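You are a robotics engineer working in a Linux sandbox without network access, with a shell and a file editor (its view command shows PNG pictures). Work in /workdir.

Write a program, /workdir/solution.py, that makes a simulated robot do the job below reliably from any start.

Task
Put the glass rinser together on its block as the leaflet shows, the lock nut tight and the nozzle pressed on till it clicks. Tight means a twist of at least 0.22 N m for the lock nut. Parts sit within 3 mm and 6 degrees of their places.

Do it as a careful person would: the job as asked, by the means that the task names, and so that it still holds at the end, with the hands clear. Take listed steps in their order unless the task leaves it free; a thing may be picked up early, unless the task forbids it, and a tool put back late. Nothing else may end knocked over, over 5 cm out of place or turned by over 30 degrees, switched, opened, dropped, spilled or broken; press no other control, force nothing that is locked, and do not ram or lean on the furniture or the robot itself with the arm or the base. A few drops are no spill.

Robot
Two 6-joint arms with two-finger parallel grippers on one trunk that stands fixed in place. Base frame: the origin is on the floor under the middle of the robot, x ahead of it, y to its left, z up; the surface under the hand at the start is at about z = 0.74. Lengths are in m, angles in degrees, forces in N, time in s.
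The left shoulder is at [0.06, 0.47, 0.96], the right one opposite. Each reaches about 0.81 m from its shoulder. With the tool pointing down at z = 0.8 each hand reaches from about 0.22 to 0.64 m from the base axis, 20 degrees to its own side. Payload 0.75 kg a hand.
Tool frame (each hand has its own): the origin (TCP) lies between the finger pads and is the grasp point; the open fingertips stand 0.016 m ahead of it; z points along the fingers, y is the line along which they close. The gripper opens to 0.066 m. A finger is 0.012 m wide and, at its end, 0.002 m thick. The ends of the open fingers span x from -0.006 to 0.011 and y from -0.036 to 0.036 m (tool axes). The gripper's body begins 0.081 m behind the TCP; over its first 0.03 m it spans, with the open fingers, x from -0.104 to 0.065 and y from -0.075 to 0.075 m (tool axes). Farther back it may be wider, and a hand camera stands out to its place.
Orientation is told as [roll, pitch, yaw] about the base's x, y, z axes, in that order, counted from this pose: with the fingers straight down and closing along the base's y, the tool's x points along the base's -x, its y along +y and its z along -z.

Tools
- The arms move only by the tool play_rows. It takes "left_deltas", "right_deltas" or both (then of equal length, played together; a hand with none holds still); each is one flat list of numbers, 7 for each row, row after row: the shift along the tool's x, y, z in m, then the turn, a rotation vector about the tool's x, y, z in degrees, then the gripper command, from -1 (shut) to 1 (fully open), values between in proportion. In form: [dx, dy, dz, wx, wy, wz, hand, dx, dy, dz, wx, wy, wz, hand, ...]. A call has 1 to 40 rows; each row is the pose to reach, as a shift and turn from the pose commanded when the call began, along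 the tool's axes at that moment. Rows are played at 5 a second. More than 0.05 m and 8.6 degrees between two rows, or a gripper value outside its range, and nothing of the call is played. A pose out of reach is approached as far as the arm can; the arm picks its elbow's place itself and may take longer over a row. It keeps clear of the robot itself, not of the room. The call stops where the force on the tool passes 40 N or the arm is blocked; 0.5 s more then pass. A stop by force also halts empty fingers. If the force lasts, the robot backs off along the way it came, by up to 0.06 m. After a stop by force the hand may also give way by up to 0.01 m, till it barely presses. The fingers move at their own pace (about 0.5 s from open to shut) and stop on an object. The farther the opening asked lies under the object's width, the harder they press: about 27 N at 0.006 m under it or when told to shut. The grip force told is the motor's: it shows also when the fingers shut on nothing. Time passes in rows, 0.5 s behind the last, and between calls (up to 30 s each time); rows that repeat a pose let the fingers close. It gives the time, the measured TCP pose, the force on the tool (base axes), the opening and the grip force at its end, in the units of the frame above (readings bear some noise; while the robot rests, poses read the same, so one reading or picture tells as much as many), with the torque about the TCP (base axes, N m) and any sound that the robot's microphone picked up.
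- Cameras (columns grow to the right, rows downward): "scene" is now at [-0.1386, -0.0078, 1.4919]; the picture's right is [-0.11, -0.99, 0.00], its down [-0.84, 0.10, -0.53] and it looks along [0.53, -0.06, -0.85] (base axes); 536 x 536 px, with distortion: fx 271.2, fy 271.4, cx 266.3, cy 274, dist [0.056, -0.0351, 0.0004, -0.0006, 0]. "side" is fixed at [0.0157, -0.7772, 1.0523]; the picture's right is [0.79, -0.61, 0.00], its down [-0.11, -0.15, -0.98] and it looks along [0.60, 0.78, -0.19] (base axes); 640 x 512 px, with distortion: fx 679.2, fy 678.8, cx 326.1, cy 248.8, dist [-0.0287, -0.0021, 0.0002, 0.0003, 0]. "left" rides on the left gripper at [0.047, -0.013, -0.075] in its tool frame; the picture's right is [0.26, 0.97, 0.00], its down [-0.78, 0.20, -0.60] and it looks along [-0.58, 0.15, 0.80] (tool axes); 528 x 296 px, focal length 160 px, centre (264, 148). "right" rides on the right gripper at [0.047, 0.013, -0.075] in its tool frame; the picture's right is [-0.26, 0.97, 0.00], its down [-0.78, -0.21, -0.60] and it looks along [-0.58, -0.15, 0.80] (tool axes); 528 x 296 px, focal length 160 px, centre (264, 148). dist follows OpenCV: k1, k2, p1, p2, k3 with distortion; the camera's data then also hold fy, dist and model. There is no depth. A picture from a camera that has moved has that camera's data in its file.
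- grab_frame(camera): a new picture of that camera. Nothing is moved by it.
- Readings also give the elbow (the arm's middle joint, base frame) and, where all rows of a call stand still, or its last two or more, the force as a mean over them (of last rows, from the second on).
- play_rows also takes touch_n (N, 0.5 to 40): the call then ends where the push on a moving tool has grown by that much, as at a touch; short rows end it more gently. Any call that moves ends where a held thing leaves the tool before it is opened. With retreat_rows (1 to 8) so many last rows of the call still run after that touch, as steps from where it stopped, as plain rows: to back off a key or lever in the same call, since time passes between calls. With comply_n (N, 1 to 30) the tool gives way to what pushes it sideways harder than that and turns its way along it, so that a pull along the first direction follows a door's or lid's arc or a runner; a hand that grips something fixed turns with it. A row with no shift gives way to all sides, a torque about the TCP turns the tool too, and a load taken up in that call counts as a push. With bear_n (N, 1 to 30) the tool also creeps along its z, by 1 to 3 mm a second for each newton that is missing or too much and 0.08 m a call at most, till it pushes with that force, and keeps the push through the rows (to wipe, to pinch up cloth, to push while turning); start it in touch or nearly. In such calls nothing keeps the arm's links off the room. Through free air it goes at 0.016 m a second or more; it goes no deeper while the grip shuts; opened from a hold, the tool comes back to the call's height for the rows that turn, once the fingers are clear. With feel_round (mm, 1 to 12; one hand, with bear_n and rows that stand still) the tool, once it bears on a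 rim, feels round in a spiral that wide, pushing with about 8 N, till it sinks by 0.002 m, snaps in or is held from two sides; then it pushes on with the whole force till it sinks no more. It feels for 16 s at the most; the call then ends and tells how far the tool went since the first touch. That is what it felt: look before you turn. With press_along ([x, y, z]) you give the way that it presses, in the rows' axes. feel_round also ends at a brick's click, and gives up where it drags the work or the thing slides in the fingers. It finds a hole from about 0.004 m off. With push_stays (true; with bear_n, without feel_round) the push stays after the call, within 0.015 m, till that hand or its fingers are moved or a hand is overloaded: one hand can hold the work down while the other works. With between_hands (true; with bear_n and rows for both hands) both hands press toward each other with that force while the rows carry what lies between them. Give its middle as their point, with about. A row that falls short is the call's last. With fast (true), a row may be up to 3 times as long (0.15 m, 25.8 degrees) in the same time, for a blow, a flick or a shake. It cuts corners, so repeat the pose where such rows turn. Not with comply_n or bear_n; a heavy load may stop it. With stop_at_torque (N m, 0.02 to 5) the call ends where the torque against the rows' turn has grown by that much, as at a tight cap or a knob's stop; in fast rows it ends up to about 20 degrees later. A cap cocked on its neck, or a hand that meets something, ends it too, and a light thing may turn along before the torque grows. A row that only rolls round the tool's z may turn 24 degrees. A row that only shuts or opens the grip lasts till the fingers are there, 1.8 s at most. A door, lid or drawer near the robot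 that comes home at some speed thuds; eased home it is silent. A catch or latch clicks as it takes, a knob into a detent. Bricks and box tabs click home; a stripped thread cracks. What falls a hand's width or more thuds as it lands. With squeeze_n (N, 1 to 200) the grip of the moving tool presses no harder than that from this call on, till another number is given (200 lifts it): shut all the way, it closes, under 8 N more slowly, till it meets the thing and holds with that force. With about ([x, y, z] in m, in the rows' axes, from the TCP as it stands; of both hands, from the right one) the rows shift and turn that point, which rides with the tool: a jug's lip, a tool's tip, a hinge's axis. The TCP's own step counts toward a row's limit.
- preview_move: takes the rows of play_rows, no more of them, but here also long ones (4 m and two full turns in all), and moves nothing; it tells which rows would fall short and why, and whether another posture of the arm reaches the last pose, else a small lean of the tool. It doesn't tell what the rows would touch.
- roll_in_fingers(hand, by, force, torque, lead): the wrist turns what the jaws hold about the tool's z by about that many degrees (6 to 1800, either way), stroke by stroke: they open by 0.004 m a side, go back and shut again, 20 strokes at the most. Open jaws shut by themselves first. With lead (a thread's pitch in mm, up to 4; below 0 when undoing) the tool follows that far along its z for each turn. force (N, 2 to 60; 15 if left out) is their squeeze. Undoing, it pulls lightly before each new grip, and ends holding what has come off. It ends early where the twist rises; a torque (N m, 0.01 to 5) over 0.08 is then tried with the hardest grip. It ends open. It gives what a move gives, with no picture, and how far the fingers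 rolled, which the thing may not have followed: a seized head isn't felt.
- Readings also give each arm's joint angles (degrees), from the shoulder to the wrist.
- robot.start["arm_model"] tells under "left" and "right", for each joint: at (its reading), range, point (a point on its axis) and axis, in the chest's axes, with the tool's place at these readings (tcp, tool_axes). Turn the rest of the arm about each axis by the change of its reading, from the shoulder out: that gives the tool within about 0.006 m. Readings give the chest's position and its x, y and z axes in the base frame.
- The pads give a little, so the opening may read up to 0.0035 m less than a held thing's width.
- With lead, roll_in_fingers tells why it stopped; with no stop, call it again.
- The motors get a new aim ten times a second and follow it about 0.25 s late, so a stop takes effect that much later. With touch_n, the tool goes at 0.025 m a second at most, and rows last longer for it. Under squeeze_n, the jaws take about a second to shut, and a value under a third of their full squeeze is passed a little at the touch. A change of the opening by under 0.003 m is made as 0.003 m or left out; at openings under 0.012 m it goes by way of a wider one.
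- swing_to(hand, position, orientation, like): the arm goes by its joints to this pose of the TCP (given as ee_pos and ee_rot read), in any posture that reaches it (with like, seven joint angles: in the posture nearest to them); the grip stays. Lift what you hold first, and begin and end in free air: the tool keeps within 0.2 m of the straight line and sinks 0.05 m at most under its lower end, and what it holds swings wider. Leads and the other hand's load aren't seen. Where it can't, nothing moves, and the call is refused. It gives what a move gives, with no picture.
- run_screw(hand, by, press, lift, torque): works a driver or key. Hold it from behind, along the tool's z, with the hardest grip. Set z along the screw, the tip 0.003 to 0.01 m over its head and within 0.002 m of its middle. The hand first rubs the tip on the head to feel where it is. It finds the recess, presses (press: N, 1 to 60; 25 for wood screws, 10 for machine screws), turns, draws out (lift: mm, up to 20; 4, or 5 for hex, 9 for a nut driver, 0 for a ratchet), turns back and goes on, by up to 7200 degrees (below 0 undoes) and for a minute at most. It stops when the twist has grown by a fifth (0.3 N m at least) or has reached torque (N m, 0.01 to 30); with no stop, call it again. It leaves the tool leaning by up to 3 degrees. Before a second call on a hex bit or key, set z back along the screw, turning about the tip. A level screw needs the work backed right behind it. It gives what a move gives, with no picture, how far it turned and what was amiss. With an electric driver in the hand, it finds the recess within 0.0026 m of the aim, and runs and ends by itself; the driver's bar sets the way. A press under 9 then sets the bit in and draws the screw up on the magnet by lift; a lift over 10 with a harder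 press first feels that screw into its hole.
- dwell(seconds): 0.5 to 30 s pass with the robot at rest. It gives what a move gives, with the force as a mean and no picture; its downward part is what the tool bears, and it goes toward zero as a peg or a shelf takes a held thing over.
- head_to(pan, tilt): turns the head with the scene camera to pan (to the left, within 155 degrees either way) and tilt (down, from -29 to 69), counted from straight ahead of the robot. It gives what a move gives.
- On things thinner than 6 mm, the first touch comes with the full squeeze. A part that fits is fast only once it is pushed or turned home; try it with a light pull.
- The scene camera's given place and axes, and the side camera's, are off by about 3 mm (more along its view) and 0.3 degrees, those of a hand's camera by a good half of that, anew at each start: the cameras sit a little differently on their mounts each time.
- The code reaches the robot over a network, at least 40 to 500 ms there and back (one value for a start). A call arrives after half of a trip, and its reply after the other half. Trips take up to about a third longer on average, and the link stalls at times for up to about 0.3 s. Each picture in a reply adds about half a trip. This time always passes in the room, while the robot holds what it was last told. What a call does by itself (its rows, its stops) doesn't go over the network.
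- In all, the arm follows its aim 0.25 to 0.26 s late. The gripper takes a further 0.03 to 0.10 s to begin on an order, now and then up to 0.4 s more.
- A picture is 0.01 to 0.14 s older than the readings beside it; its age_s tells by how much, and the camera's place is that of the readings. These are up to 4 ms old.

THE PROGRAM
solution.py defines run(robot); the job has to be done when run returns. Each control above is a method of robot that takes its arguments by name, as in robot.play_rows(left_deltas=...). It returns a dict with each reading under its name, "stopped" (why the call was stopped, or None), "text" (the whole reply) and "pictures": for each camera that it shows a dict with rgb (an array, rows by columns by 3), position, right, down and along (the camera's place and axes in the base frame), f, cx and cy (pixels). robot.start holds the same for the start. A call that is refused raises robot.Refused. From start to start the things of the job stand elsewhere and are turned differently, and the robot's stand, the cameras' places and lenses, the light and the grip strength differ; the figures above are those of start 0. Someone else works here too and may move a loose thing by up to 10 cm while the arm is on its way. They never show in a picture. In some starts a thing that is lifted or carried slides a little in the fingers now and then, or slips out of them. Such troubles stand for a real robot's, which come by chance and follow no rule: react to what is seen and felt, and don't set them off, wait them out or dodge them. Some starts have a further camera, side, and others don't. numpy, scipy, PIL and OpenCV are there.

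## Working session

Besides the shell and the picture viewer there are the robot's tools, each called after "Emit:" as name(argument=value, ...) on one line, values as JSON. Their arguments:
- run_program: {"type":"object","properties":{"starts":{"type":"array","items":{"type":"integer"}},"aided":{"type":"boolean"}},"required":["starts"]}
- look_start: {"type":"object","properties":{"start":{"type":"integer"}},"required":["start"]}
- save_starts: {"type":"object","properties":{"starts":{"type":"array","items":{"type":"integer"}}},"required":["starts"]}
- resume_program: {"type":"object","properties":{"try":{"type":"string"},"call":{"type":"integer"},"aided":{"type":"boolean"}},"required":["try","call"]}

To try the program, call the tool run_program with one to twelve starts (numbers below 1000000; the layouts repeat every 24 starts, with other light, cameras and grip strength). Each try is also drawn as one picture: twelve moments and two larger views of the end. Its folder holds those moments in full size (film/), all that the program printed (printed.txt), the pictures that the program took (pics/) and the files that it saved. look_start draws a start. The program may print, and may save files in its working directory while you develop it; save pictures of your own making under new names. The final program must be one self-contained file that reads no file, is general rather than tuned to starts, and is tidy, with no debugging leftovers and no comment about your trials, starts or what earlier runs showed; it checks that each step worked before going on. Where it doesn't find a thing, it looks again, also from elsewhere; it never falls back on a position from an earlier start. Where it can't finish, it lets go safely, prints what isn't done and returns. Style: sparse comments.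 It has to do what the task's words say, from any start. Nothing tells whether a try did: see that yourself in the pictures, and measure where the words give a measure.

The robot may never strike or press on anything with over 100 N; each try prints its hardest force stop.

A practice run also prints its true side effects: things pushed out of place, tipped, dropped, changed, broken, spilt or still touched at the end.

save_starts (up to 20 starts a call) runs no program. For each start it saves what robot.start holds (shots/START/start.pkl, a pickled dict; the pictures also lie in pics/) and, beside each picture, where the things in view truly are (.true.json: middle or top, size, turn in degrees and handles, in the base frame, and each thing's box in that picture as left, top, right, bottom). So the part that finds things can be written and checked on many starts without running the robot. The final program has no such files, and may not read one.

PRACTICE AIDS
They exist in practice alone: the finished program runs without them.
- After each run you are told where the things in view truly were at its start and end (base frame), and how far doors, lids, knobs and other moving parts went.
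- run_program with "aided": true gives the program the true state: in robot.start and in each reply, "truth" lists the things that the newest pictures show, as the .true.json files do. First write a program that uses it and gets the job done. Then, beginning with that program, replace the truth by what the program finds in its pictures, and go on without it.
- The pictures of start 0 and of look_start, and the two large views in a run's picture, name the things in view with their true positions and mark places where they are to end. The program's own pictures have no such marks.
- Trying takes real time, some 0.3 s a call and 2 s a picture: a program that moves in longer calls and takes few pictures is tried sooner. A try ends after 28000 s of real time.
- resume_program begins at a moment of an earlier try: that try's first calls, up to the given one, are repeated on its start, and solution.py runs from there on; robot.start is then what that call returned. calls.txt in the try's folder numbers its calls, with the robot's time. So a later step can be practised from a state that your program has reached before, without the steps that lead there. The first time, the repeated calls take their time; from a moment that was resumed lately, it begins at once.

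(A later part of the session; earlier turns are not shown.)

```bash
cd /workdir/src; sed -n 258,285p job.py; cat kin.py arm.py grasp.py shapes.py
```

```text
        view = self.look()
        if not self.holding:
            raise Mishap(f'the {self.held.name} has slipped out')
        edges, pose = self.fit_hold(view, aside, MM, 1.5 if COLOURS[self.held.name] == 'steel' else 3)
        if edges < 0.5:
            better, moved = self.fit_hold(view, MM, 5 * MM, 10)
            if better > edges + 0.17:
                self.hold = pose = moved
        self.held.put(pose)

    def let_go(self):
        arm, thing = self.arm, self.held
        if thing:
            thing.hand, self.held = None, None
            thing.put(arm.pose @ thing.pose)
        if arm.opening == 0:
            arm.grip(np.clip(arm.width + 0.01, 0.014, OPEN))
        self.rise()
        arm.opening = OPEN

    def set_aside(self):
        """Put the part down on the free table: upright if the hold allows it, else with its top toward the arm."""
        arm, thing = self.arm, self.held
        others = self.bench.obstacles(thing)
        spot = max((np.array([0.34, y * SIDE[arm.hand], TABLE]) for y in (0.17, 0.21, 0.25, 0.29, 0.33)),
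                   key=lambda p: min(np.linalg.norm((others - p)[:, :2], axis=1).min(), 0.06))
        tilt = 0 if slant(inverse(thing.pose)) < 40 * DEG or thing.name not in LYING else LYING[thing.name] * DEG
        poses = [frame(rot_z(bearing(arm.hand, spot)) @ rot_y(-tilt) @ rot_z(yaw), spot) @ inverse(thing.pose)
from collections import namedtuple
from itertools import product

import cv2
import numpy as np
from scipy.spatial import ConvexHull
from scipy.spatial.transform import Rotation

# ---------------------------------------------------------------- geometry
UP = np.array([0.0, 0.0, 1.0])
DOWN_POSE = np.diag([-1.0, 1.0, -1.0])
SIDE = {'left': 1.0, 'right': -1.0}
UPPER, CRANK, FORE, HAND = 0.30585, np.radians(11.227), 0.3, 0.1997


def rot(vector):
    return cv2.Rodrigues(np.asarray(vector, float))[0]


def rotvec(R):
    return Rotation.from_matrix(R).as_rotvec()


def rot_y(a):
    c, s = np.cos(a), np.sin(a)
    return np.array([[c, 0, s], [0, 1, 0], [-s, 0, c]])


def rot_z(a):
    c, s = np.cos(a), np.sin(a)
    return np.array([[c, -s, 0], [s, c, 0], [0, 0, 1]])


def frame(R=np.eye(3), p=(0, 0, 0)):
    T = np.eye(4)
    T[:3, :3], T[:3, 3] = R, p
    return T


def inverse(T):
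    return frame(T[:3, :3].T, -T[:3, :3].T @ T[:3, 3])


def apply(T, points):
    return np.asarray(points) @ T[:3, :3].T + T[:3, 3]


def shifted(T, by):
    return frame(T[:3, :3], T[:3, 3] + by)


def wrap(angle, period=2 * np.pi):
    return (angle + period / 2) % period - period / 2


def unit(v):
    return v / np.maximum(np.linalg.norm(v, axis=-1, keepdims=True), 1e-12)


def shoulder(hand):
    return np.array([0.06, 0.47 * SIDE[hand], 0.96])


def chain(hand, q):
    """Tool frame, and the points and axes of the six joints."""
    p = shoulder(hand)
    R1 = rot_z(q[0])
    elbow = p + R1 @ rot_y(q[1] + CRANK)[:, 2] * UPPER
    R3 = R1 @ rot_y(q[1] + q[2])
    wrist = elbow + R3[:, 2] * FORE
    R5 = R3 @ rot_z(q[3]) @ rot_y(q[4])
    tool = frame(R5 @ rot_z(q[5]), wrist + R5[:, 2] * HAND)
    points = np.array([p, p, elbow, wrist, wrist, wrist])
    axes = np.array([UP, R1[:, 1], R1[:, 1], R3[:, 2], R5[:, 1], R5[:, 2]])
    return tool, points, axes


def forward(hand, q):
    return chain(hand, q)[0]


def stretch(hand, T):
    return np.linalg.norm(T[:3, 3] - HAND * T[:3, 2] - shoulder(hand))


def joints(hand, T):
    w = T[:3, 3] - HAND * T[:3, 2] - shoulder(hand)
    d = min(np.linalg.norm(w), UPPER + FORE - 1e-6)
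    q0 = np.arctan2(w[1], w[0])
    bend = np.arccos((d * d - UPPER ** 2 - FORE ** 2) / (2 * UPPER * FORE))
    lean = np.arctan2(np.hypot(w[0], w[1]), w[2]) - np.arctan2(FORE * np.sin(bend), UPPER + FORE * np.cos(bend))
    M = (rot_z(q0) @ rot_y(lean + bend)).T @ T[:3, :3]
    return np.array([q0, lean - CRANK, bend + CRANK, np.arctan2(M[1, 2], M[0, 2]),
                     np.arccos(np.clip(M[2, 2], -1, 1)), np.arctan2(M[2, 1], -M[2, 0])])


def read_pose(reply, hand):
    R = Rotation.from_euler('xyz', reply[hand + '_ee_rot'], degrees=True).as_matrix()
    return frame(R @ DOWN_POSE, reply[hand + '_ee_pos'])


def tool_pose(p, yaw, lean=0.0):
    """Fingers down, leaning so that they point along yaw; they close across it."""
    return frame(rot_z(yaw) @ rot_y(-lean) @ DOWN_POSE, p)


def bearing(hand, p):
    return np.arctan2(p[1] - shoulder(hand)[1], p[0] - shoulder(hand)[0])

# ---------------------------------------------------------------- arms
SAG = np.array([0, 2.55, 2.1, 3, 3, 0]) * DEG
FRICTION = np.array([0.3, 0.25, 0.25, 0.05, 0.1, 0.2]) * DEG
LOAD_FRICTION = np.array([0, 1.0, 0.8, 0, 0, 0]) * DEG
STIFFNESS = np.array([90, 265, 227, 40, 37, 20])
OPEN = 0.066


class Mishap(Exception):
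    """A step went wrong, and may be tried again."""


def between(start, goal, shares):
    turn, shift = rotvec(goal[:3, :3] @ start[:3, :3].T), goal[:3, 3] - start[:3, 3]
    return [frame(rot(turn * s) @ start[:3, :3], start[:3, 3] + shift * s) for s in shares]


def steps(start, goal, length, angle):
    step = inverse(start) @ goal
    return int(np.ceil(max(np.linalg.norm(step[:3, 3]) / length, np.linalg.norm(rotvec(step[:3, :3])) / angle, 1e-6)))


def eased(start, goal, speed):
    t = np.linspace(0, 1, max(steps(start, goal, speed * 0.2 / 1.5, 7 * DEG / 1.5), 2) + 1)[1:]
    return between(start, goal, 3 * t ** 2 - 2 * t ** 3)


class Arm:
    """Brings a soft arm to true poses, by aiming ahead of its sag and friction."""

    def __init__(self, robot, hand):
        self.robot, self.hand, self.reply = robot, hand, robot.start
        picture = robot.start['pictures'][hand]
        self.linkage = Linkage(hand, inverse(read_pose(robot.start, hand)) @ camera_pose(picture))
        self.aim, self.goal, self.opening, self.snapped = self.q, self.q, OPEN, False
        self.trim, self.way, self.borne = np.zeros(3), np.zeros(6), np.zeros(6)

    @property
    def q(self):
        return joints(self.hand, read_pose(self.reply, self.hand))

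    @property
    def pose(self):
        return self.linkage.tool(self.q)

    @property
    def target(self):
        return self.linkage.tool(self.goal)

    @property
    def width(self):
        return self.reply[self.hand + '_grip_width']

    @property
    def twist(self):
        return self.reply[self.hand + '_moment'][2]

    def lead(self, q, push=(0, 0, 0)):
        """How far the aim has to lie ahead of the joints, for them to go on turning and to push with that force."""
        tool, points, axes = chain(self.hand, q)
        lever = np.cross(axes, points[3] + 0.1 * tool[:3, 2] - points)[:, 2]
        return (SAG * lever + self.way * (FRICTION + LOAD_FRICTION * abs(lever)) - self.borne +
                np.cross(axes, tool[:3, 3] - points) @ push / STIFFNESS)

    def command(self, control, **arguments):
        self.reply = getattr(self.robot, control)(**arguments)
        self.snapped |= any(line.startswith('heard') and ('snap' in line or 'click' in line)
                            for line in self.reply['text'].splitlines())
        if self.reply['stopped']:
            self.aim, self.goal, self.way = self.q, self.q, np.zeros(6)
            self.borne = self.borne + self.lead(self.q)
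            if 'stop_at_torque' not in arguments:
                raise Mishap(self.reply['stopped'])

    def play(self, aims, turn=8.3 * DEG, **options):
        start = last = forward(self.hand, self.aim)
        poses = []
        for T in [forward(self.hand, aim) for aim in aims]:
            poses += between(last, T, np.linspace(0, 1, steps(last, T, 0.048, turn) + 1)[1:])
            last = T
        for first in range(0, len(poses), 40):
            rows = []
            for T in poses[first:first + 40]:
                step = inverse(start) @ T
                rows += [*step[:3, 3], *np.degrees(rotvec(step[:3, :3])), 2 * self.opening / OPEN - 1]
            self.command('play_rows', **{self.hand + '_deltas': [float(v) for v in rows]}, **options)
            start = T
        self.aim = aims[-1]

    def follow(self, poses, pushes=(0, 0, 0), rest=1, **options):
        last, aims = self.goal, []
        for T, push in zip(poses, np.broadcast_to(pushes, (len(poses), 3))):
            self.goal = self.linkage.readings(T)
            turning = abs(self.goal - last) > 0.02 * DEG
            self.way, last = np.where(turning, np.sign(self.goal - last), self.way), np.where(turning, self.goal, last)
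            q = self.linkage.readings(shifted(T, rot_z(self.goal[0]) @ self.trim))
            aims.append(q + self.lead(q, push))
        self.robot.note.update(goal=self.goal, way=self.way, aim=aims[-1], hand=self.hand, trim=self.trim)  # dev
        self.play(aims + aims[-1:] * rest, **options)

    def move(self, *goals, speed=0.2, **options):
        self.follow(sum((eased(a, b, speed) for a, b in zip((self.target,) + goals, goals)), []), **options)

    def miss(self, point):
        return apply(self.pose, point) - apply(self.target, point)

    def settle(self, goal, point, within, hop, tries=10):
        """Come down on the goal again and again, till this point of the tool lands close enough to its place."""
        aside = rot_z(self.goal[0])[:, 1] * 0.3 * MM
        for k in range(tries):
            self.move(shifted(goal, hop + aside), goal, speed=0.03)
            miss = self.miss(point)
            self.trim = np.clip(self.trim - 0.5 * np.clip(miss @ rot_z(self.goal[0]), -3 * MM, 3 * MM), -6 * MM, 6 * MM)
            say('    settle', miss @ rot_z(self.goal[0]) / MM, 'trim', self.trim / MM)  # dev
            if np.linalg.norm(miss * [1, 1, 0.3]) < within * (1 + 1.5 * (k / tries) ** 2):
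                break

    def press(self, *forces, aside=0):
        """Bear down with one force after the other, from the height that the tool has reached."""
        here = shifted(self.target, UP * self.miss(np.zeros(3)))
        self.goal = self.linkage.readings(shifted(here, UP * 5 * MM))
        self.follow([here] * len(forces), aside - np.outer(forces, UP))

    def swing(self, goal):
        self.goal, self.way = self.linkage.readings(goal), np.zeros(6)
        self.borne, self.trim = np.zeros(6), np.zeros(3)
        self.aim = self.goal + self.lead(self.goal)
        T = forward(self.hand, self.aim)
        angles = Rotation.from_matrix(T[:3, :3] @ DOWN_POSE).as_euler('xyz', degrees=True)
        self.command('swing_to', hand=self.hand, position=T[:3, 3].tolist(), orientation=angles.tolist())

    def roll(self, by, rate, **options):
        rows = [[0, 0, 0, 0, 0, float(a / DEG), 2 * self.opening / OPEN - 1]
                for a in np.linspace(0, by, max(int(np.ceil(abs(by) / (0.2 * rate))), 1) + 1)[1:]]
        self.aim, self.goal = self.aim + np.eye(6)[5] * by, self.goal + np.eye(6)[5] * by
        self.command('play_rows', **{self.hand + '_deltas': sum(rows, [])}, **options)

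    def grip(self, opening, **options):
        self.opening = opening
        self.play([self.aim] * 2, **options)

# ---------------------------------------------------------------- holds
# hand: the one that looks for it first; width, pad: its width and the pads' height where it is held;
# on: the part that it goes on; entry, depths, seat: the height over the table where its foot meets that part,
# the stages by which it is led on from there, and where it ends. In mm and N.
Part = namedtuple('Part', 'hand width pad squeeze on entry depths seat')
PARTS = {'body': Part('left', 25, 37, 25, 'block', 40, (4, 10), 26),
         'ball': Part('left', 12, 6, 8, 'body', 76, (0,), 30),
         'spring': Part('left', 12, 12, 6, 'body', 76, (5,), 42),
         'plunger': Part('left', 9, 45, 15, 'body', 76, (5, 14), 60),
         'seal': Part('left', 50, 1.5, 5, 'body', 76, (5, 16), 56),
         'dish': Part('right', 4, 10, 27, 'body', 76, (5, 12), 60),
         'washer': Part('left', 40, 1, 10, 'body', 76, (6,), 64),
         'nut': Part('left', 38, 7, 20, 'body', 76, (3,), 75),
         'boot': Part('left', 27, 9, 6, 'plunger', 96, (5, 12), 79),
         'star': Part('right', 7, 2, 27, 'plunger', 114, (5, 14), 95.5),
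         'nozzle': Part('right', 17, 9, 27, 'plunger', 114, (3,), 104)}
TIP, PAD = np.array([1, 0, 16.6]) * MM, np.array([1, 0, 12.6]) * MM
HOUSINGS = [np.array(list(product(*spans))) * MM for spans in (((-104, 68), (-75, 75), (-150, -81)),
                                                                ((30, 68), (-38, 38), (-81, -62)))]
REACH = 0.586
STATION = np.array([0.335, 0.005, TABLE])


def gripper(*openings):
    """Convex pieces that hold the hand while its fingers go between these openings; the blades come first."""
    return [np.vstack([both_fingers(piece, w)[side] for w in openings]) for piece in FINGER for side in (0, 1)] + HOUSINGS


def slant(T):
    return np.arccos(np.clip(-T[2, 2], -1, 1))


def strain(hand, T):
    """How awkward a pose is for the arm."""
    q = joints(hand, T) / DEG
    if stretch(hand, T) > REACH or q[1] > 68 or not 15 < q[4] < 115 or abs(q[3]) > 100 or abs(q[5]) > 125:
        return np.inf
    return 0.03 * abs(q[5]) + 0.03 * abs(q[3]) + 0.3 * max(35 - q[4], 0)


def facing(hand, p, distance, turn=0.0, lean=0.0, yaw=None):
    """The tool pointing at p from that far, leaning more if the arm's reach asks for it."""
    for tilt in np.arange(lean, 70 * DEG, DEG):
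        T = tool_pose(p, bearing(hand, p) if yaw is None else yaw, tilt) @ frame(rot_z(-turn), [0, 0, -distance])
        if stretch(hand, T) < REACH - 5 * MM:
            break
    return T


def setting(hand, held, p, yaws=np.arange(0, 360, 10) * DEG):
    """The easiest turn in which the hand can hold a part upright over p, and its strain."""
    strains = [strain(hand, frame(rot_z(yaw), p + UP * 0.012) @ inverse(held)) for yaw in yaws]
    return rot_z(yaws[np.argmin(strains)]), min(strains)


def holds(hand, thing):
    """Tool poses in the part's own frame, with the pads on it."""
    pad = UP * PARTS[thing.name].pad * MM
    for yaw in np.arange(0, 360, 72 if thing.name == 'star' else 10) * DEG:
        out = {'dish': [0, 0.0622 * SIDE[hand], 0], 'star': [0.023, 0, 0]}.get(thing.name, [0, 0, 0])
        for lean in np.arange(-20, 45, 4) if upright(thing.pose) else np.arange(-135, 136, 5):
            yield tool_pose(pad + rot_z(yaw) @ out, yaw, lean * DEG) @ frame(p=-PAD)


def fit_to_mount(hand, name, hold, leeway=0):
    """Whether the part can go on the stack as it is held."""
    most = {'nozzle': 10, 'spring': 58, 'plunger': 58, 'body': 58, 'boot': 52}.get(name, 45) + leeway
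    return slant(hold) < most * DEG and setting(hand, inverse(hold), STATION + UP * PARTS[name].entry * MM)[1] < 20 + leeway


def best_hold(hand, thing, bench, clear_of_floor):
    """The hold and the opening that keep the hand farthest from other things, at the least lean."""
    width, options = PARTS[thing.name].width * MM, []
    floor = bench.floor(thing.middle[None], thing.name)[0]
    points = bench.obstacles(thing)
    points = points[near(thing.middle, 0.2, points)]
    for gap, gap_cost in ((6 * MM, 0), (3.5 * MM, 4)):
        opening = max(width + 2 * gap, 13 * MM)
        pieces = gripper(width, opening)
        planes = [ConvexHull(piece).equations for piece in pieces]
        for hold, aside in product(holds(hand, thing), (0, -2.5, 2.5)):
            T = thing.pose @ hold @ frame(p=[aside * MM, 0, 0])
            if slant(T) < 45 * DEG and abs(T[2, 1]) < 0.4:
                lift = max(floor + clear_of_floor - apply(T, np.vstack(pieces[:2]))[:, 2].min(), 0)
                T = shifted(T, UP * lift)
                cost = (strain(hand, shifted(T, UP * 0.02)) + (0.1 * slant(T) + 0.2 * slant(hold)) / DEG +
                        30 * abs(T[2, 1]) + 0.4 * (lift / MM) ** 2 + 2 * abs(aside) + gap_cost)
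                if cost < np.inf and apply(T, np.vstack(pieces[2:]))[:, 2].min() > floor + 8 * MM:
                    options.append((cost, T, opening, planes))
    best = np.inf, None, None
    for cost, T, opening, planes in sorted(options, key=lambda option: option[0]):
        if cost > best[0]:
            break
        seen, hold = apply(inverse(T), points), inverse(thing.pose) @ T
        clear = min((seen @ p[:, :3].T + p[:, 3]).max(1).min() - 3 * MM * (k > 1) for k, p in enumerate(planes))
        cost += 1.5 * max(5 - clear / MM, 0) ** 2
        if cost < best[0]:
            cost += 25 * (not fit_to_mount(hand, thing.name, hold))
        if cost < best[0]:
            best = cost, hold, opening
            info = clear / MM, slant(T) / DEG, slant(hold) / DEG, joints(hand, T)[5] / DEG, opening / MM, apply(hold, PAD) / MM  # dev
    if best[1] is None:
        raise Mishap(f'the {thing.name} lies out of reach')
    say('  hold cost', best[0], 'clear, slant, lean, q5, opening, pad', *info)  # dev
    return best[1:]

# ---------------------------------------------------------------- the parts


def polygon(corners, z):
    return [[(*a, z), (*b, z)] for a, b in zip(corners, np.roll(corners, -1, 0))]


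def hexagon(flats):
    return [flats / np.sqrt(3) * rot_z((k + 0.5) * np.pi / 3)[:2, 0] for k in range(6)]


def tray_rim(x, y, z, corner=20):
    return ([[(s * x, corner - y, z), (s * x, y - corner, z)] for s in (-1, 1)] +
            [[(corner - x, s * y, z), (x - corner, s * y, z)] for s in (-1, 1)])


def star_pads(near, far, half, z):
    edges = [[(near, half, z), (far, half, z)], [(near, -half, z), (far, -half, z)], [(far, -half, z), (far, half, z)]]
    return np.concatenate([np.array(edges) @ rot_z(k * 0.4 * np.pi).T for k in range(5)])


class Tray(Shape):
    def curves(self, eye):
        """Each side shows its foot from outside and its lip from inside."""
        outside = [(eye - lip[0]) @ unit(lip.mean(0) * [1, 1, 0]) > 0.1 * eye[2] for lip in self.lines[:4]]
        return [], [self.lines[i + 4 * int(out)] for i, out in enumerate(outside)]


def ring(inner, outer, height, **more):
    return Shape([(0, inner, outer), (height, inner, outer)], **more)


TRAY = Tray(lines=tray_rim(132.6, 122.6, 11.6) + tray_rim(132.7, 122.7, 0.4))
CARD = [(0, -210, 0), (0, 210, 0), (135, 210, 265), (135, -210, 265)]
LEAFLET = Shape(lines=list(zip(CARD, np.roll(CARD, 1, 0))))
CARD_FACE = np.vstack([np.linspace((0, y, 0), (135, y, 265), 25) for y in range(-210, 211, 12)]) * MM
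# The cups and ribs of the left tray.
FITTINGS = np.vstack([ring(0, r, top).skin + np.array([x, y, 0]) * MM
                      for x, y, r, top in ((0, 80, 11, 16), (-80.5, 70, 10, 9), (-80, 0, 6, 8))] +
                     [Shape(lines=[[(-15, y + side, z), (15, y + side, z)] for side in (-2.5, 2.5) for z in (8, 13)]).skin
                      for y in (19, -15, -62, -90)])
SHAPES = {
    'block': Shape([(2, 0, 59.7), (39, 0, 59.7)], polygon(hexagon(30), 39.7)),
    'body': Shape([(0, 0, 13.8), (26.4, 0, 13.8), (26.4, 0, 20), (29.5, 0, 20), (29.5, 7.8, 12.4), (47.5, 7.8, 12.4),
                   (50, 7.8, 11.35)], polygon(hexagon(28), 0) + [[(*c, 0), (*c, 26.4)] for c in hexagon(28)],
                  faint=[(0, 1), (1, 1), (4, 0), (5, 0), (5, 1)]),
    'ball': Shape([(0, 0, 2), (3, 0, 5), (9, 0, 5), (12, 0, 2)], sphere=(6, 5.8), faint=[(k, 1) for k in range(4)]),
    'spring': ring(4.5, 6, 18),
    'plunger': Shape([(0, 0, 6.9), (36, 0, 6.9), (36, 0, 4.5), (52.7, 0, 4.5), (54, 0, 3.5)]),
    'seal': ring(13, 24.8, 4),
    'dish': Shape([(0, 13, 63.6), (4, 13, 63.6), (4, 60.8, 63.6), (20, 60.8, 63.6)], faint=[(1, 1), (2, 1)]),
    'washer': ring(12.85, 19.8, 3),
    'nut': ring(12.66, 18.65, 12),
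    'boot': ring(7.2, 13.4, 16),
    'star': ring(4.8, 11.8, 8, lines=star_pads(16, 47.5, 3, 7), faint=[(0, 0), (0, 1)]),
    'nozzle': Shape([(0, 0, 8.4), (14.5, 0, 8.4), (23, 0, 2)], sphere=(14.5, 8.4), faint=[(1, 1), (2, 1)])}
```

```bash
cd /workdir/src; cat vis.py; cat devlog.py
```

```text
# ---------------------------------------------------------------- pictures
MM = 0.001
DEG = np.pi / 180
TABLE = 0.74
# Convex pieces of a finger: x, y beyond half the opening, z in the tool frame.
FINGER = [np.array(piece) * MM for piece in (
    [(-5.9, 0.2, 16.6), (7.7, 0.2, 16.6), (-5.9, 2.3, 16.6), (7.7, 2.3, 16.6), (17.3, 22.5, -30), (17.3, 4.7, -30),
     (-25, 6.4, -47), (-26, 6.8, -53), (20, 7, -55)],
    [(19, 7, -33), (19, 26, -31), (21, 36, -36), (21, 42, -50), (21, 42, -70), (21, 7, -70), (-26, 7, -53),
     (-26, 42, -50), (-45, 7, -75), (-45, 42, -75)])]
FINGER_EDGES = np.array([[(9.12, 5.14, 10), (17.24, 22.48, -30)], [(-3.84, 0.68, 11), (-24.68, 6.4, -47)],
                         [(-4, 0.19, 16.6), (6, 0.19, 16.6)]]) * MM


def both_fingers(points, width):
    points = points + [0, width / 2, 0]
    return [points, points * [1, -1, 1]]


def camera_pose(picture):
    axes = np.array([picture[k] for k in ('right', 'down', 'along')]).T
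    return frame(Rotation.from_matrix(axes).as_matrix(), picture['position'])


def twist(v):
    return frame(rot(v[3:]), v[:3])


def screws(T):
    """Screws (shift at the origin, turn) of the six motions along and about a frame's axes."""
    axes = T[:3, :3].T
    return np.block([[axes, np.zeros((3, 3))], [np.cross(T[:3, 3], axes), axes]])


def sample(image, uv, how=cv2.INTER_LINEAR):
    flat = np.asarray(uv, np.float32).reshape(-1, 2)
    padded = np.vstack([flat, np.zeros((1024 - len(flat) % 1024, 2), np.float32)])
    values = cv2.remap(image, padded.reshape(-1, 1024, 2), None, how)
    return values.reshape((-1,) + image.shape[2:])[:len(flat)].reshape(np.shape(uv)[:-1] + image.shape[2:])


class Unknown:
    """Numbers to be fitted, with the spread that is expected of them."""

    def __init__(self, spread):
        self.spread = np.maximum(np.array(spread, float), 1e-8)
        self.value = np.zeros(len(spread))


class Shape:
    """A turned solid, given in mm as levels of height, inner and outer radius, and further straight edges."""

    def __init__(self, levels=(), lines=(), sphere=None, faint=()):
        self.levels = np.array(levels, float).reshape(-1, 3) * MM
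        self.lines = np.array(lines, float).reshape(-1, 2, 3) * MM
        self.sphere = None if sphere is None else np.array(sphere) * MM
        self.faint = faint
        self.skin = self.cloud(3 * MM)
        self.radius, self.height = np.linalg.norm(self.skin[:, :2], axis=1).max(), self.skin[:, 2].max()

    def curves(self, eye):
        """Circles (centre, two radii as vectors) and straight lines that show as edges from this eye."""
        circles, lines = [], list(self.lines)
        for i, (z, *radii) in enumerate(self.levels):
            circles += [np.array([(0, 0, z), (r, 0, 0), (0, r, 0)]) for j, r in enumerate(radii)
                        if r > 0 and (i, j) not in self.faint]
        far, way = np.hypot(*eye[:2]) + 1e-9, np.arctan2(eye[1], eye[0])
        for i, ((z0, _, r0), (z1, _, r1)) in enumerate(zip(self.levels, self.levels[1:])):
            if z1 - z0 > 5 * MM and not {(i, 1), (i + 1, 1)} <= set(self.faint):
                cosine = (r0 + (r1 - r0) * (eye[2] - z0) / (z1 - z0)) / far
                for sign in (-1, 1):
                    out = rot_z(way + sign * np.arccos(np.clip(cosine, -1, 1)))[:, 0]
                    lines.append(np.array([r0 * out + z0 * UP, r1 * out + z1 * UP]))
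        if self.sphere is not None:
            centre, r = self.sphere[0] * UP, self.sphere[1]
            sight, sine = unit(eye - centre), r / np.linalg.norm(eye - centre)
            across = unit(np.cross(sight, [1e-4, 0, 1])) * r * np.sqrt(max(1 - sine ** 2, 0.01))
            circles.append(np.array([centre + sight * r * sine, across, np.cross(sight, across)]))
        return circles, lines

    def edges(self, eye, pitch):
        circles, lines = self.curves(eye)
        points, tangents = [], []
        for centre, a, b in circles:
            t = np.linspace(0, 2 * np.pi, int(np.clip(6.28 * np.linalg.norm(a) / pitch, 12, 100)), False)[:, None]
            points.append(centre + np.cos(t) * a + np.sin(t) * b)
            tangents.append(unit(np.cos(t) * b - np.sin(t) * a))
        for a, b in lines:
            count = int(np.clip(np.linalg.norm(np.cross(b - a, unit(eye - a))) / pitch, 1, 30))
            points.append(a + (np.arange(count)[:, None] + 0.5) / count * (b - a))
            tangents.append(np.tile(unit(b - a), (count, 1)))
        return np.vstack(points), np.vstack(tangents), np.repeat(np.arange(len(points)), [len(p) for p in points])

    def cloud(self, pitch, inward=0.0):
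        """Points all over its outside, or that deep in its wall."""
        points = [np.linspace(a, b, int(np.linalg.norm(b - a) / pitch) + 2) for a, b in self.lines]
        for low, high in zip(self.levels, self.levels[1:]):
            count = int((high[0] - low[0]) / pitch) + 2
            for z, inner, outer in np.linspace(low, high, count):
                r = max(outer - inward, (inner + outer) / 2)
                t = np.linspace(0, 2 * np.pi, int(2 * np.pi * r / pitch) + 3, False)
                points.append(np.c_[r * np.cos(t), r * np.sin(t), np.full(len(t), z)])
        return np.vstack(points)

    def hides(self, points, eye, grow):
        """Which points have the solid, grown by that much, between them and the eye."""
        hidden, ray = np.zeros(len(points), bool), eye - points
        rise = np.where(abs(ray[:, 2]) < 1e-9, 1e-9, ray[:, 2])
        nearest = -(points[:, :2] * ray[:, :2]).sum(1) / ((ray[:, :2] ** 2).sum(1) + 1e-12)
        for low, high in zip(self.levels, self.levels[1:]):
            if high[0] > low[0]:
                ends = np.array([[low[0] - grow], [high[0] + grow]])
                t0, t1 = np.clip(np.sort((ends - points[:, 2]) / rise, 0), 0, 1)
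                at = points + np.array([t0, np.clip(nearest, t0, t1), t1])[..., None] * ray
                r, share = np.hypot(at[..., 0], at[..., 1]), np.clip((at[..., 2] - low[0]) / (high[0] - low[0]), 0, 1)
                inner, outer = (low[k] + share * (high[k] - low[k]) for k in (1, 2))
                hidden |= (t1 > t0) & (r < outer + grow).any(0) & (r > inner - grow).any(0)
        return hidden


class Thing:
    """A shape with a pose, counted from the base or from the tool of the hand that holds it."""

    def __init__(self, name, shape, pose=None, hand=None):
        self.name, self.shape, self.hand = name, shape, hand
        self.put(np.eye(4) if pose is None else pose)

    def put(self, pose, spread=np.zeros(6), about=None):
        """Expect it at this pose, give or take the spread along and about the axes of a frame."""
        self.about = frame(p=pose[:3, 3]) if about is None else about
        self.rest, self.motion = inverse(self.about) @ pose, Unknown(spread)

    @property
    def pose(self):
        return self.about @ twist(self.motion.value) @ self.rest

    @property
    def middle(self):
        return apply(self.pose, UP * self.shape.height / 2)

    def carrier(self, view):
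        return view.tool(self.hand) if self.hand else np.eye(4)

    def placed(self, view):
        return self.carrier(view) @ self.pose

    def freedoms(self, view):
        return [(self.motion, screws(self.carrier(view) @ self.about))]


class Linkage:
    """How an arm and its camera truly lie, against what the motors read."""

    def __init__(self, hand, mount):
        self.hand, self.told_mount, self.foot = hand, mount, frame(p=shoulder(hand))
        self.offsets = Unknown(np.array([1.5, 0.3, 0.4, 3.5, 2, 3.5]) * DEG)
        self.foot_error = Unknown([5 * MM, 5 * MM, 2 * MM, 0.3 * DEG, 0.3 * DEG, 0])
        self.mount_error = Unknown([1.2 * MM, 1.2 * MM, 2 * MM, 0.12 * DEG, 0.12 * DEG, 0.12 * DEG])

    @property
    def mount(self):
        return self.told_mount @ twist(self.mount_error.value)

    @property
    def base(self):
        return self.foot @ twist(self.foot_error.value) @ inverse(self.foot)

    def tool(self, q):
        return self.base @ forward(self.hand, q + self.offsets.value)

    def readings(self, tool):
        return joints(self.hand, inverse(self.base) @ tool) - self.offsets.value

    def freedoms(self, q):
        _, points, axes = chain(self.hand, q + self.offsets.value)
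        return [(self.foot_error, screws(self.foot)),
                (self.offsets, np.hstack([np.cross(apply(self.base, points), axes), axes]))]


class View:
    """A picture with the state of both arms: for each hand its linkage, joint readings and opening."""

    def __init__(self, camera, picture, arms, slack=(0.2 * MM, 0.08 * DEG)):
        self.name, self.arms = camera, arms
        self.focal = np.array([picture['f'], picture.get('fy', picture['f'])])
        self.centre = np.array([picture['cx'], picture['cy']]) - 0.5
        self.lens = np.array(picture.get('dist', np.zeros(5)), float)
        self.told = camera_pose(picture)
        self.slack = Unknown(np.repeat(slack, 3))
        self.rgb = np.asarray(picture['rgb'], np.float32)
        smooth = cv2.GaussianBlur(self.rgb, (0, 0), 0.6)
        self.slopes = [cv2.Scharr(smooth, -1, *d) / 32 for d in ((1, 0), (0, 1))]
        self.grain = max(0.35, float(np.median(np.linalg.norm(self.slopes[0][::2, ::2], axis=2))))
        self.clear = self.uncovered()

    def tool(self, hand):
        linkage, q, _ = self.arms[hand]
        return linkage.tool(q) @ twist(self.slack.value * (hand == self.name))

    @property
    def camera(self):
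        if self.name in self.arms:
            return self.tool(self.name) @ self.arms[self.name][0].mount
        return self.told @ twist(self.slack.value)

    def freedoms(self, thing):
        """The unknowns that move the thing against the camera, with their screws."""
        if self.name in self.arms:
            linkage, q, _ = self.arms[self.name]
            mine = [(linkage.mount_error, screws(self.camera))]
            if thing.hand != self.name:
                mine += linkage.freedoms(q) + [(self.slack, screws(self.tool(self.name)))]
        else:
            mine = [(self.slack, screws(self.camera))]
        return thing.freedoms(self) + [(unknown, -motion) for unknown, motion in mine]

    def pixels(self, seen):
        """Picture points of points in the camera's frame."""
        uv = np.clip(seen[..., :2] / np.maximum(seen[..., 2:], 1e-3), -30, 30)
        if self.lens.any():
            k1, k2, p1, p2, _ = self.lens
            r2 = np.minimum((uv ** 2).sum(-1, keepdims=True), 2.5)
            uv = uv * (1 + k1 * r2 + k2 * r2 ** 2 + 2 * p1 * uv[..., 1:] + 2 * p2 * uv[..., :1]) + r2 * [p2, p1]
        return uv * self.focal + self.centre

    def project(self, points):
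        return self.pixels(apply(inverse(self.camera), points))

    def on_plane(self, uv, z):
        uv = (np.asarray(uv, float) - self.centre) / self.focal
        if self.lens.any():
            uv = cv2.undistortPoints(uv.reshape(-1, 1, 2), np.eye(3), self.lens).reshape(uv.shape)
        C = self.camera
        rays = uv @ C[:3, :2].T + C[:3, 2]
        return C[:3, 3] + rays * (z - C[2, 3]) / np.minimum(rays[..., 2:], -1e-3)

    def hull(self, mask, points, value):
        corners = cv2.convexHull((self.project(points) * 8).round().astype(np.int32))
        cv2.fillConvexPoly(mask, corners, value, shift=3)

    def uncovered(self):
        mask = np.zeros(self.rgb.shape[:2], np.uint8)
        mask[1:-1, 1:-1] = 1
        for hand, (_, _, width) in self.arms.items():
            for piece in FINGER:
                for points in both_fingers(piece, width):
                    points = apply(self.tool(hand), points)
                    if hand == self.name or apply(inverse(self.camera), points)[:, 2].min() > 0.01:
                        self.hull(mask, points, 0)
        return cv2.erode(mask, np.ones((5, 5), np.uint8))


class Sighting:
    """The edges of a thing that a view should show, and where the picture has them."""

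    def __init__(self, view, thing, others=(), pitch=2.5):
        self.view, self.thing = view, thing
        C, P = view.camera, thing.placed(view)
        eye = apply(inverse(P), C[:3, 3])
        points, tangents, curve = thing.shape.edges(eye, pitch * np.linalg.norm(eye) / view.focal[0])
        world = apply(P, points)
        uv = view.project(world)
        facing = ~thing.shape.hides(points, eye, -0.15 * MM)
        if thing.name == 'fingers':
            shown = ((uv > 3) & (uv < np.array(view.clear.shape[::-1]) - 4)).all(1)
        else:
            shown = facing & (sample(view.clear, uv, cv2.INTER_NEAREST) > 0)
        for other in others:
            if other is not thing and len(other.shape.levels) and shown.any():
                back = inverse(other.placed(view))
                shown &= ~other.shape.hides(apply(back, world), apply(back, C[:3, 3]), -0.1 * MM)
        self.share = shown.sum() / max(facing.sum(), 1)
        self.points, self.curve, self.uv = points[shown], curve[shown], uv[shown]
        along = unit(view.project(apply(P, self.points + 1e-4 * tangents[shown])) - self.uv)
        self.normal = along[:, ::-1] * [1, -1]

    def slopes(self, uv, how=cv2.INTER_LINEAR):
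        """The colour's change across the edges at these points (edge, try, 2), in units of the grain."""
        return sum(sample(self.view.slopes[k], uv, how) * self.normal[:, None, k:k + 1] for k in (0, 1)) / self.view.grain

    def match(self, reach):
        steps = np.arange(-np.ceil(reach) - 0.5, np.ceil(reach) + 0.6, 0.5)
        uv = self.uv[:, None] + steps[:, None] * self.normal[:, None]
        strength = np.linalg.norm(self.slopes(uv, cv2.INTER_CUBIC), axis=2)
        before, at, after = strength[:, :-2], strength[:, 1:-1], strength[:, 2:]
        merit = ((at >= before) & (at > after) & (at > 4)) * np.sqrt(at) * np.exp(-(steps[1:-1] / reach) ** 2)
        best = np.arange(len(at)), merit.argmax(1)
        before, at, after = before[best], at[best], after[best]
        self.miss = steps[1:-1][best[1]] + 0.25 * (before - after) / np.minimum(before - 2 * at + after, -1e-6)
        self.weight = (merit[best] > 0) * at ** 2 / (at ** 2 + 12 ** 2)
        self.miss[self.weight == 0] = 0
        self.found = self.uv + self.miss[:, None] * self.normal

    def linear(self):
        """How far each edge lies beyond where it was found, and how a screw changes that."""
        C, world = self.view.camera, apply(self.thing.placed(self.view), self.points)
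        seen = apply(inverse(C), world)
        across = self.normal * self.view.focal / seen[:, 2:]
        slope = np.c_[across, -(across * seen[:, :2]).sum(1) / seen[:, 2]] @ C[:3, :3].T
        return ((self.view.pixels(seen) - self.found) * self.normal).sum(1), np.c_[slope, np.cross(world, slope)]

    def agreement(self):
        """The share of the expected edges that the picture bears out."""
        self.match(1.5)
        return float(np.mean((self.weight > 0) & (abs(self.miss) < 0.8))) if len(self.uv) > 5 else 0.0


def adjust(pairs, unknowns, reaches, others=()):
    """Fit the unknowns so that the things' edges fall on those of the views. Gives their covariance."""
    ends = np.cumsum([len(u.value) for u in unknowns])
    slots = {u: np.arange(end - len(u.value), end) for u, end in zip(unknowns, ends)}
    spread = np.concatenate([u.spread for u in unknowns])
    for reach in reaches:
        sightings = [Sighting(view, thing, others) for view, thing in pairs]
        sightings = [s for s in sightings if len(s.uv) > 3]
        for s in sightings:
            s.match(reach)
        for _ in range(3):
            normal, pull = np.eye(len(spread)), np.concatenate([u.value for u in unknowns]) / spread
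            for s in sightings:
                moving = [(slots[u], motion) for u, motion in s.view.freedoms(s.thing) if u in slots]
                if moving:
                    at = np.concatenate([slot for slot, _ in moving])
                    miss, slope = s.linear()
                    J = slope @ np.vstack([motion for _, motion in moving]).T * spread[at]
                    weight = s.weight / (1 + (miss / (0.4 * reach)) ** 2) ** 2 / (0.3 * reach) ** 2
                    normal[np.ix_(at, at)] += J.T @ (J * weight[:, None])
                    pull[at] += J.T @ (weight * miss)
            step = np.linalg.solve(normal, pull) * spread
            for u, at in slots.items():
                u.value = u.value - step[at]
    return np.linalg.inv(normal) * np.outer(spread, spread)


def fingers_of(view):
    lines = np.concatenate(both_fingers(FINGER_EDGES, view.arms[view.name][2])) / MM
    return Thing('fingers', Shape(lines=lines), hand=view.name)


def sweep(thing, views, moves, others=()):
    """How strong the edges would be if the thing were moved by each of these small steps (in its own freedoms)."""
    total, count = np.zeros(len(moves)), 10
    for view in views:
        s = Sighting(view, thing, others, pitch=3.5)
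        if len(s.uv) > 3:
            motion = moves @ thing.freedoms(view)[0][1]
            world = apply(thing.placed(view), s.points)[:, None]
            uv = view.project(world + motion[:, :3] + np.cross(motion[:, 3:], world))
            strength = np.linalg.norm(s.slopes(uv), axis=2) * sample(view.clear, uv, cv2.INTER_NEAREST)
            total, count = total + (strength / (strength + 12)).sum(0), count + len(uv)
    return total / count


def grid(*spans):
    """All combinations of steps; each span is (half width, step), or 0 for none."""
    axes = [np.arange(-round(s[0] / s[1]), round(s[0] / s[1]) + 1) * s[1] if s else [0.0] for s in spans]
    return np.stack(np.meshgrid(*axes, indexing='ij'), -1).reshape(-1, len(spans))

import pickle, time, base64, traceback
STATE = None
LINES = []
def say(*a):
    LINES.append(' '.join(np.array2string(np.asarray(x, float), precision=1, suppress_small=True, max_line_width=200) if isinstance(x, np.ndarray) else '%.4g' % x if isinstance(x, float) else str(x) for x in a))
def fmt(T): return '%s tilt %s' % ((T[:3, 3] * 1e3).round(1), np.degrees(np.arcsin(np.clip(T[:2, 2], -1, 1))).round(1))
NAMES={'holding block':'block','valve body':'body','valve ball':'ball','valve spring':'spring','plunger':'plunger','rubber seal':'seal','drip dish':'dish','fibre washer':'washer','lock nut':'nut','rubber boot':'boot','press star':'star','spray nozzle':'nozzle'}
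TRUTH = {}
def tpose(n):
    t=TRUTH[n]; return frame(rot_z(np.radians(t['yaw']+90*(n[:4]=='tray'))),[*t['centre'][:2],t['foot_top_z'][0]])
def tr(n):
    t=TRUTH.get(n); return '<%s %s %s t%s y%s>'%(n,[round(v*1e3) for v in t['centre']],[round(v*1e3) for v in t['foot_top_z']],t['tilt'],t['yaw']) if t else ''
class Logged:
    def __init__(s, robot):
        s.r = robot; s.start = robot.start; s.Refused = robot.Refused; s.log = [('start', {}, s.strip(robot.start), {})]; s.note = {}; s.t0 = time.time(); s.states = {}
    def strip(s, r):
        for t in r.get('truth',[]):
            n='tray'+'LR'[t['centre'][1]<0] if t['name']=='parts tray' else NAMES.get(t['name'])
            if n: TRUTH[n]=t
        d = {k: v for k, v in r.items() if k not in ('pictures',)}
        d['pictures'] = {c: {k: v for k, v in p.items() if k != 'rgb'} for c, p in r.get('pictures', {}).items()}
        return d
    def __getattr__(s, n):
        f = getattr(s.r, n)
        def g(**k):
            r = f(**k); s.note['wall'] = time.time() - s.t0; s.log.append((n, k, s.strip(r), dict(s.note)))
            for l in r.get('text', '').split('\n'):
                if not l.startswith(('left_', 'right_', 'left j', 'right j', 'chest', 'head', 'time', 'taken', 'stops so')) and l: say('   !', len(s.log) - 1, l)
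            return r
        return g
    def save(s):
        pickle.dump(s.log, open('log.pkl', 'wb')); pickle.dump(s.states, open('states.pkl', 'wb')); open('dev.txt', 'w').write('\n'.join(LINES) + '\nwall %d sim %s\n' % (time.time() - s.t0, [e[2]['time_s'] for e in s.log if 'time_s' in e[2]][-1]))
```

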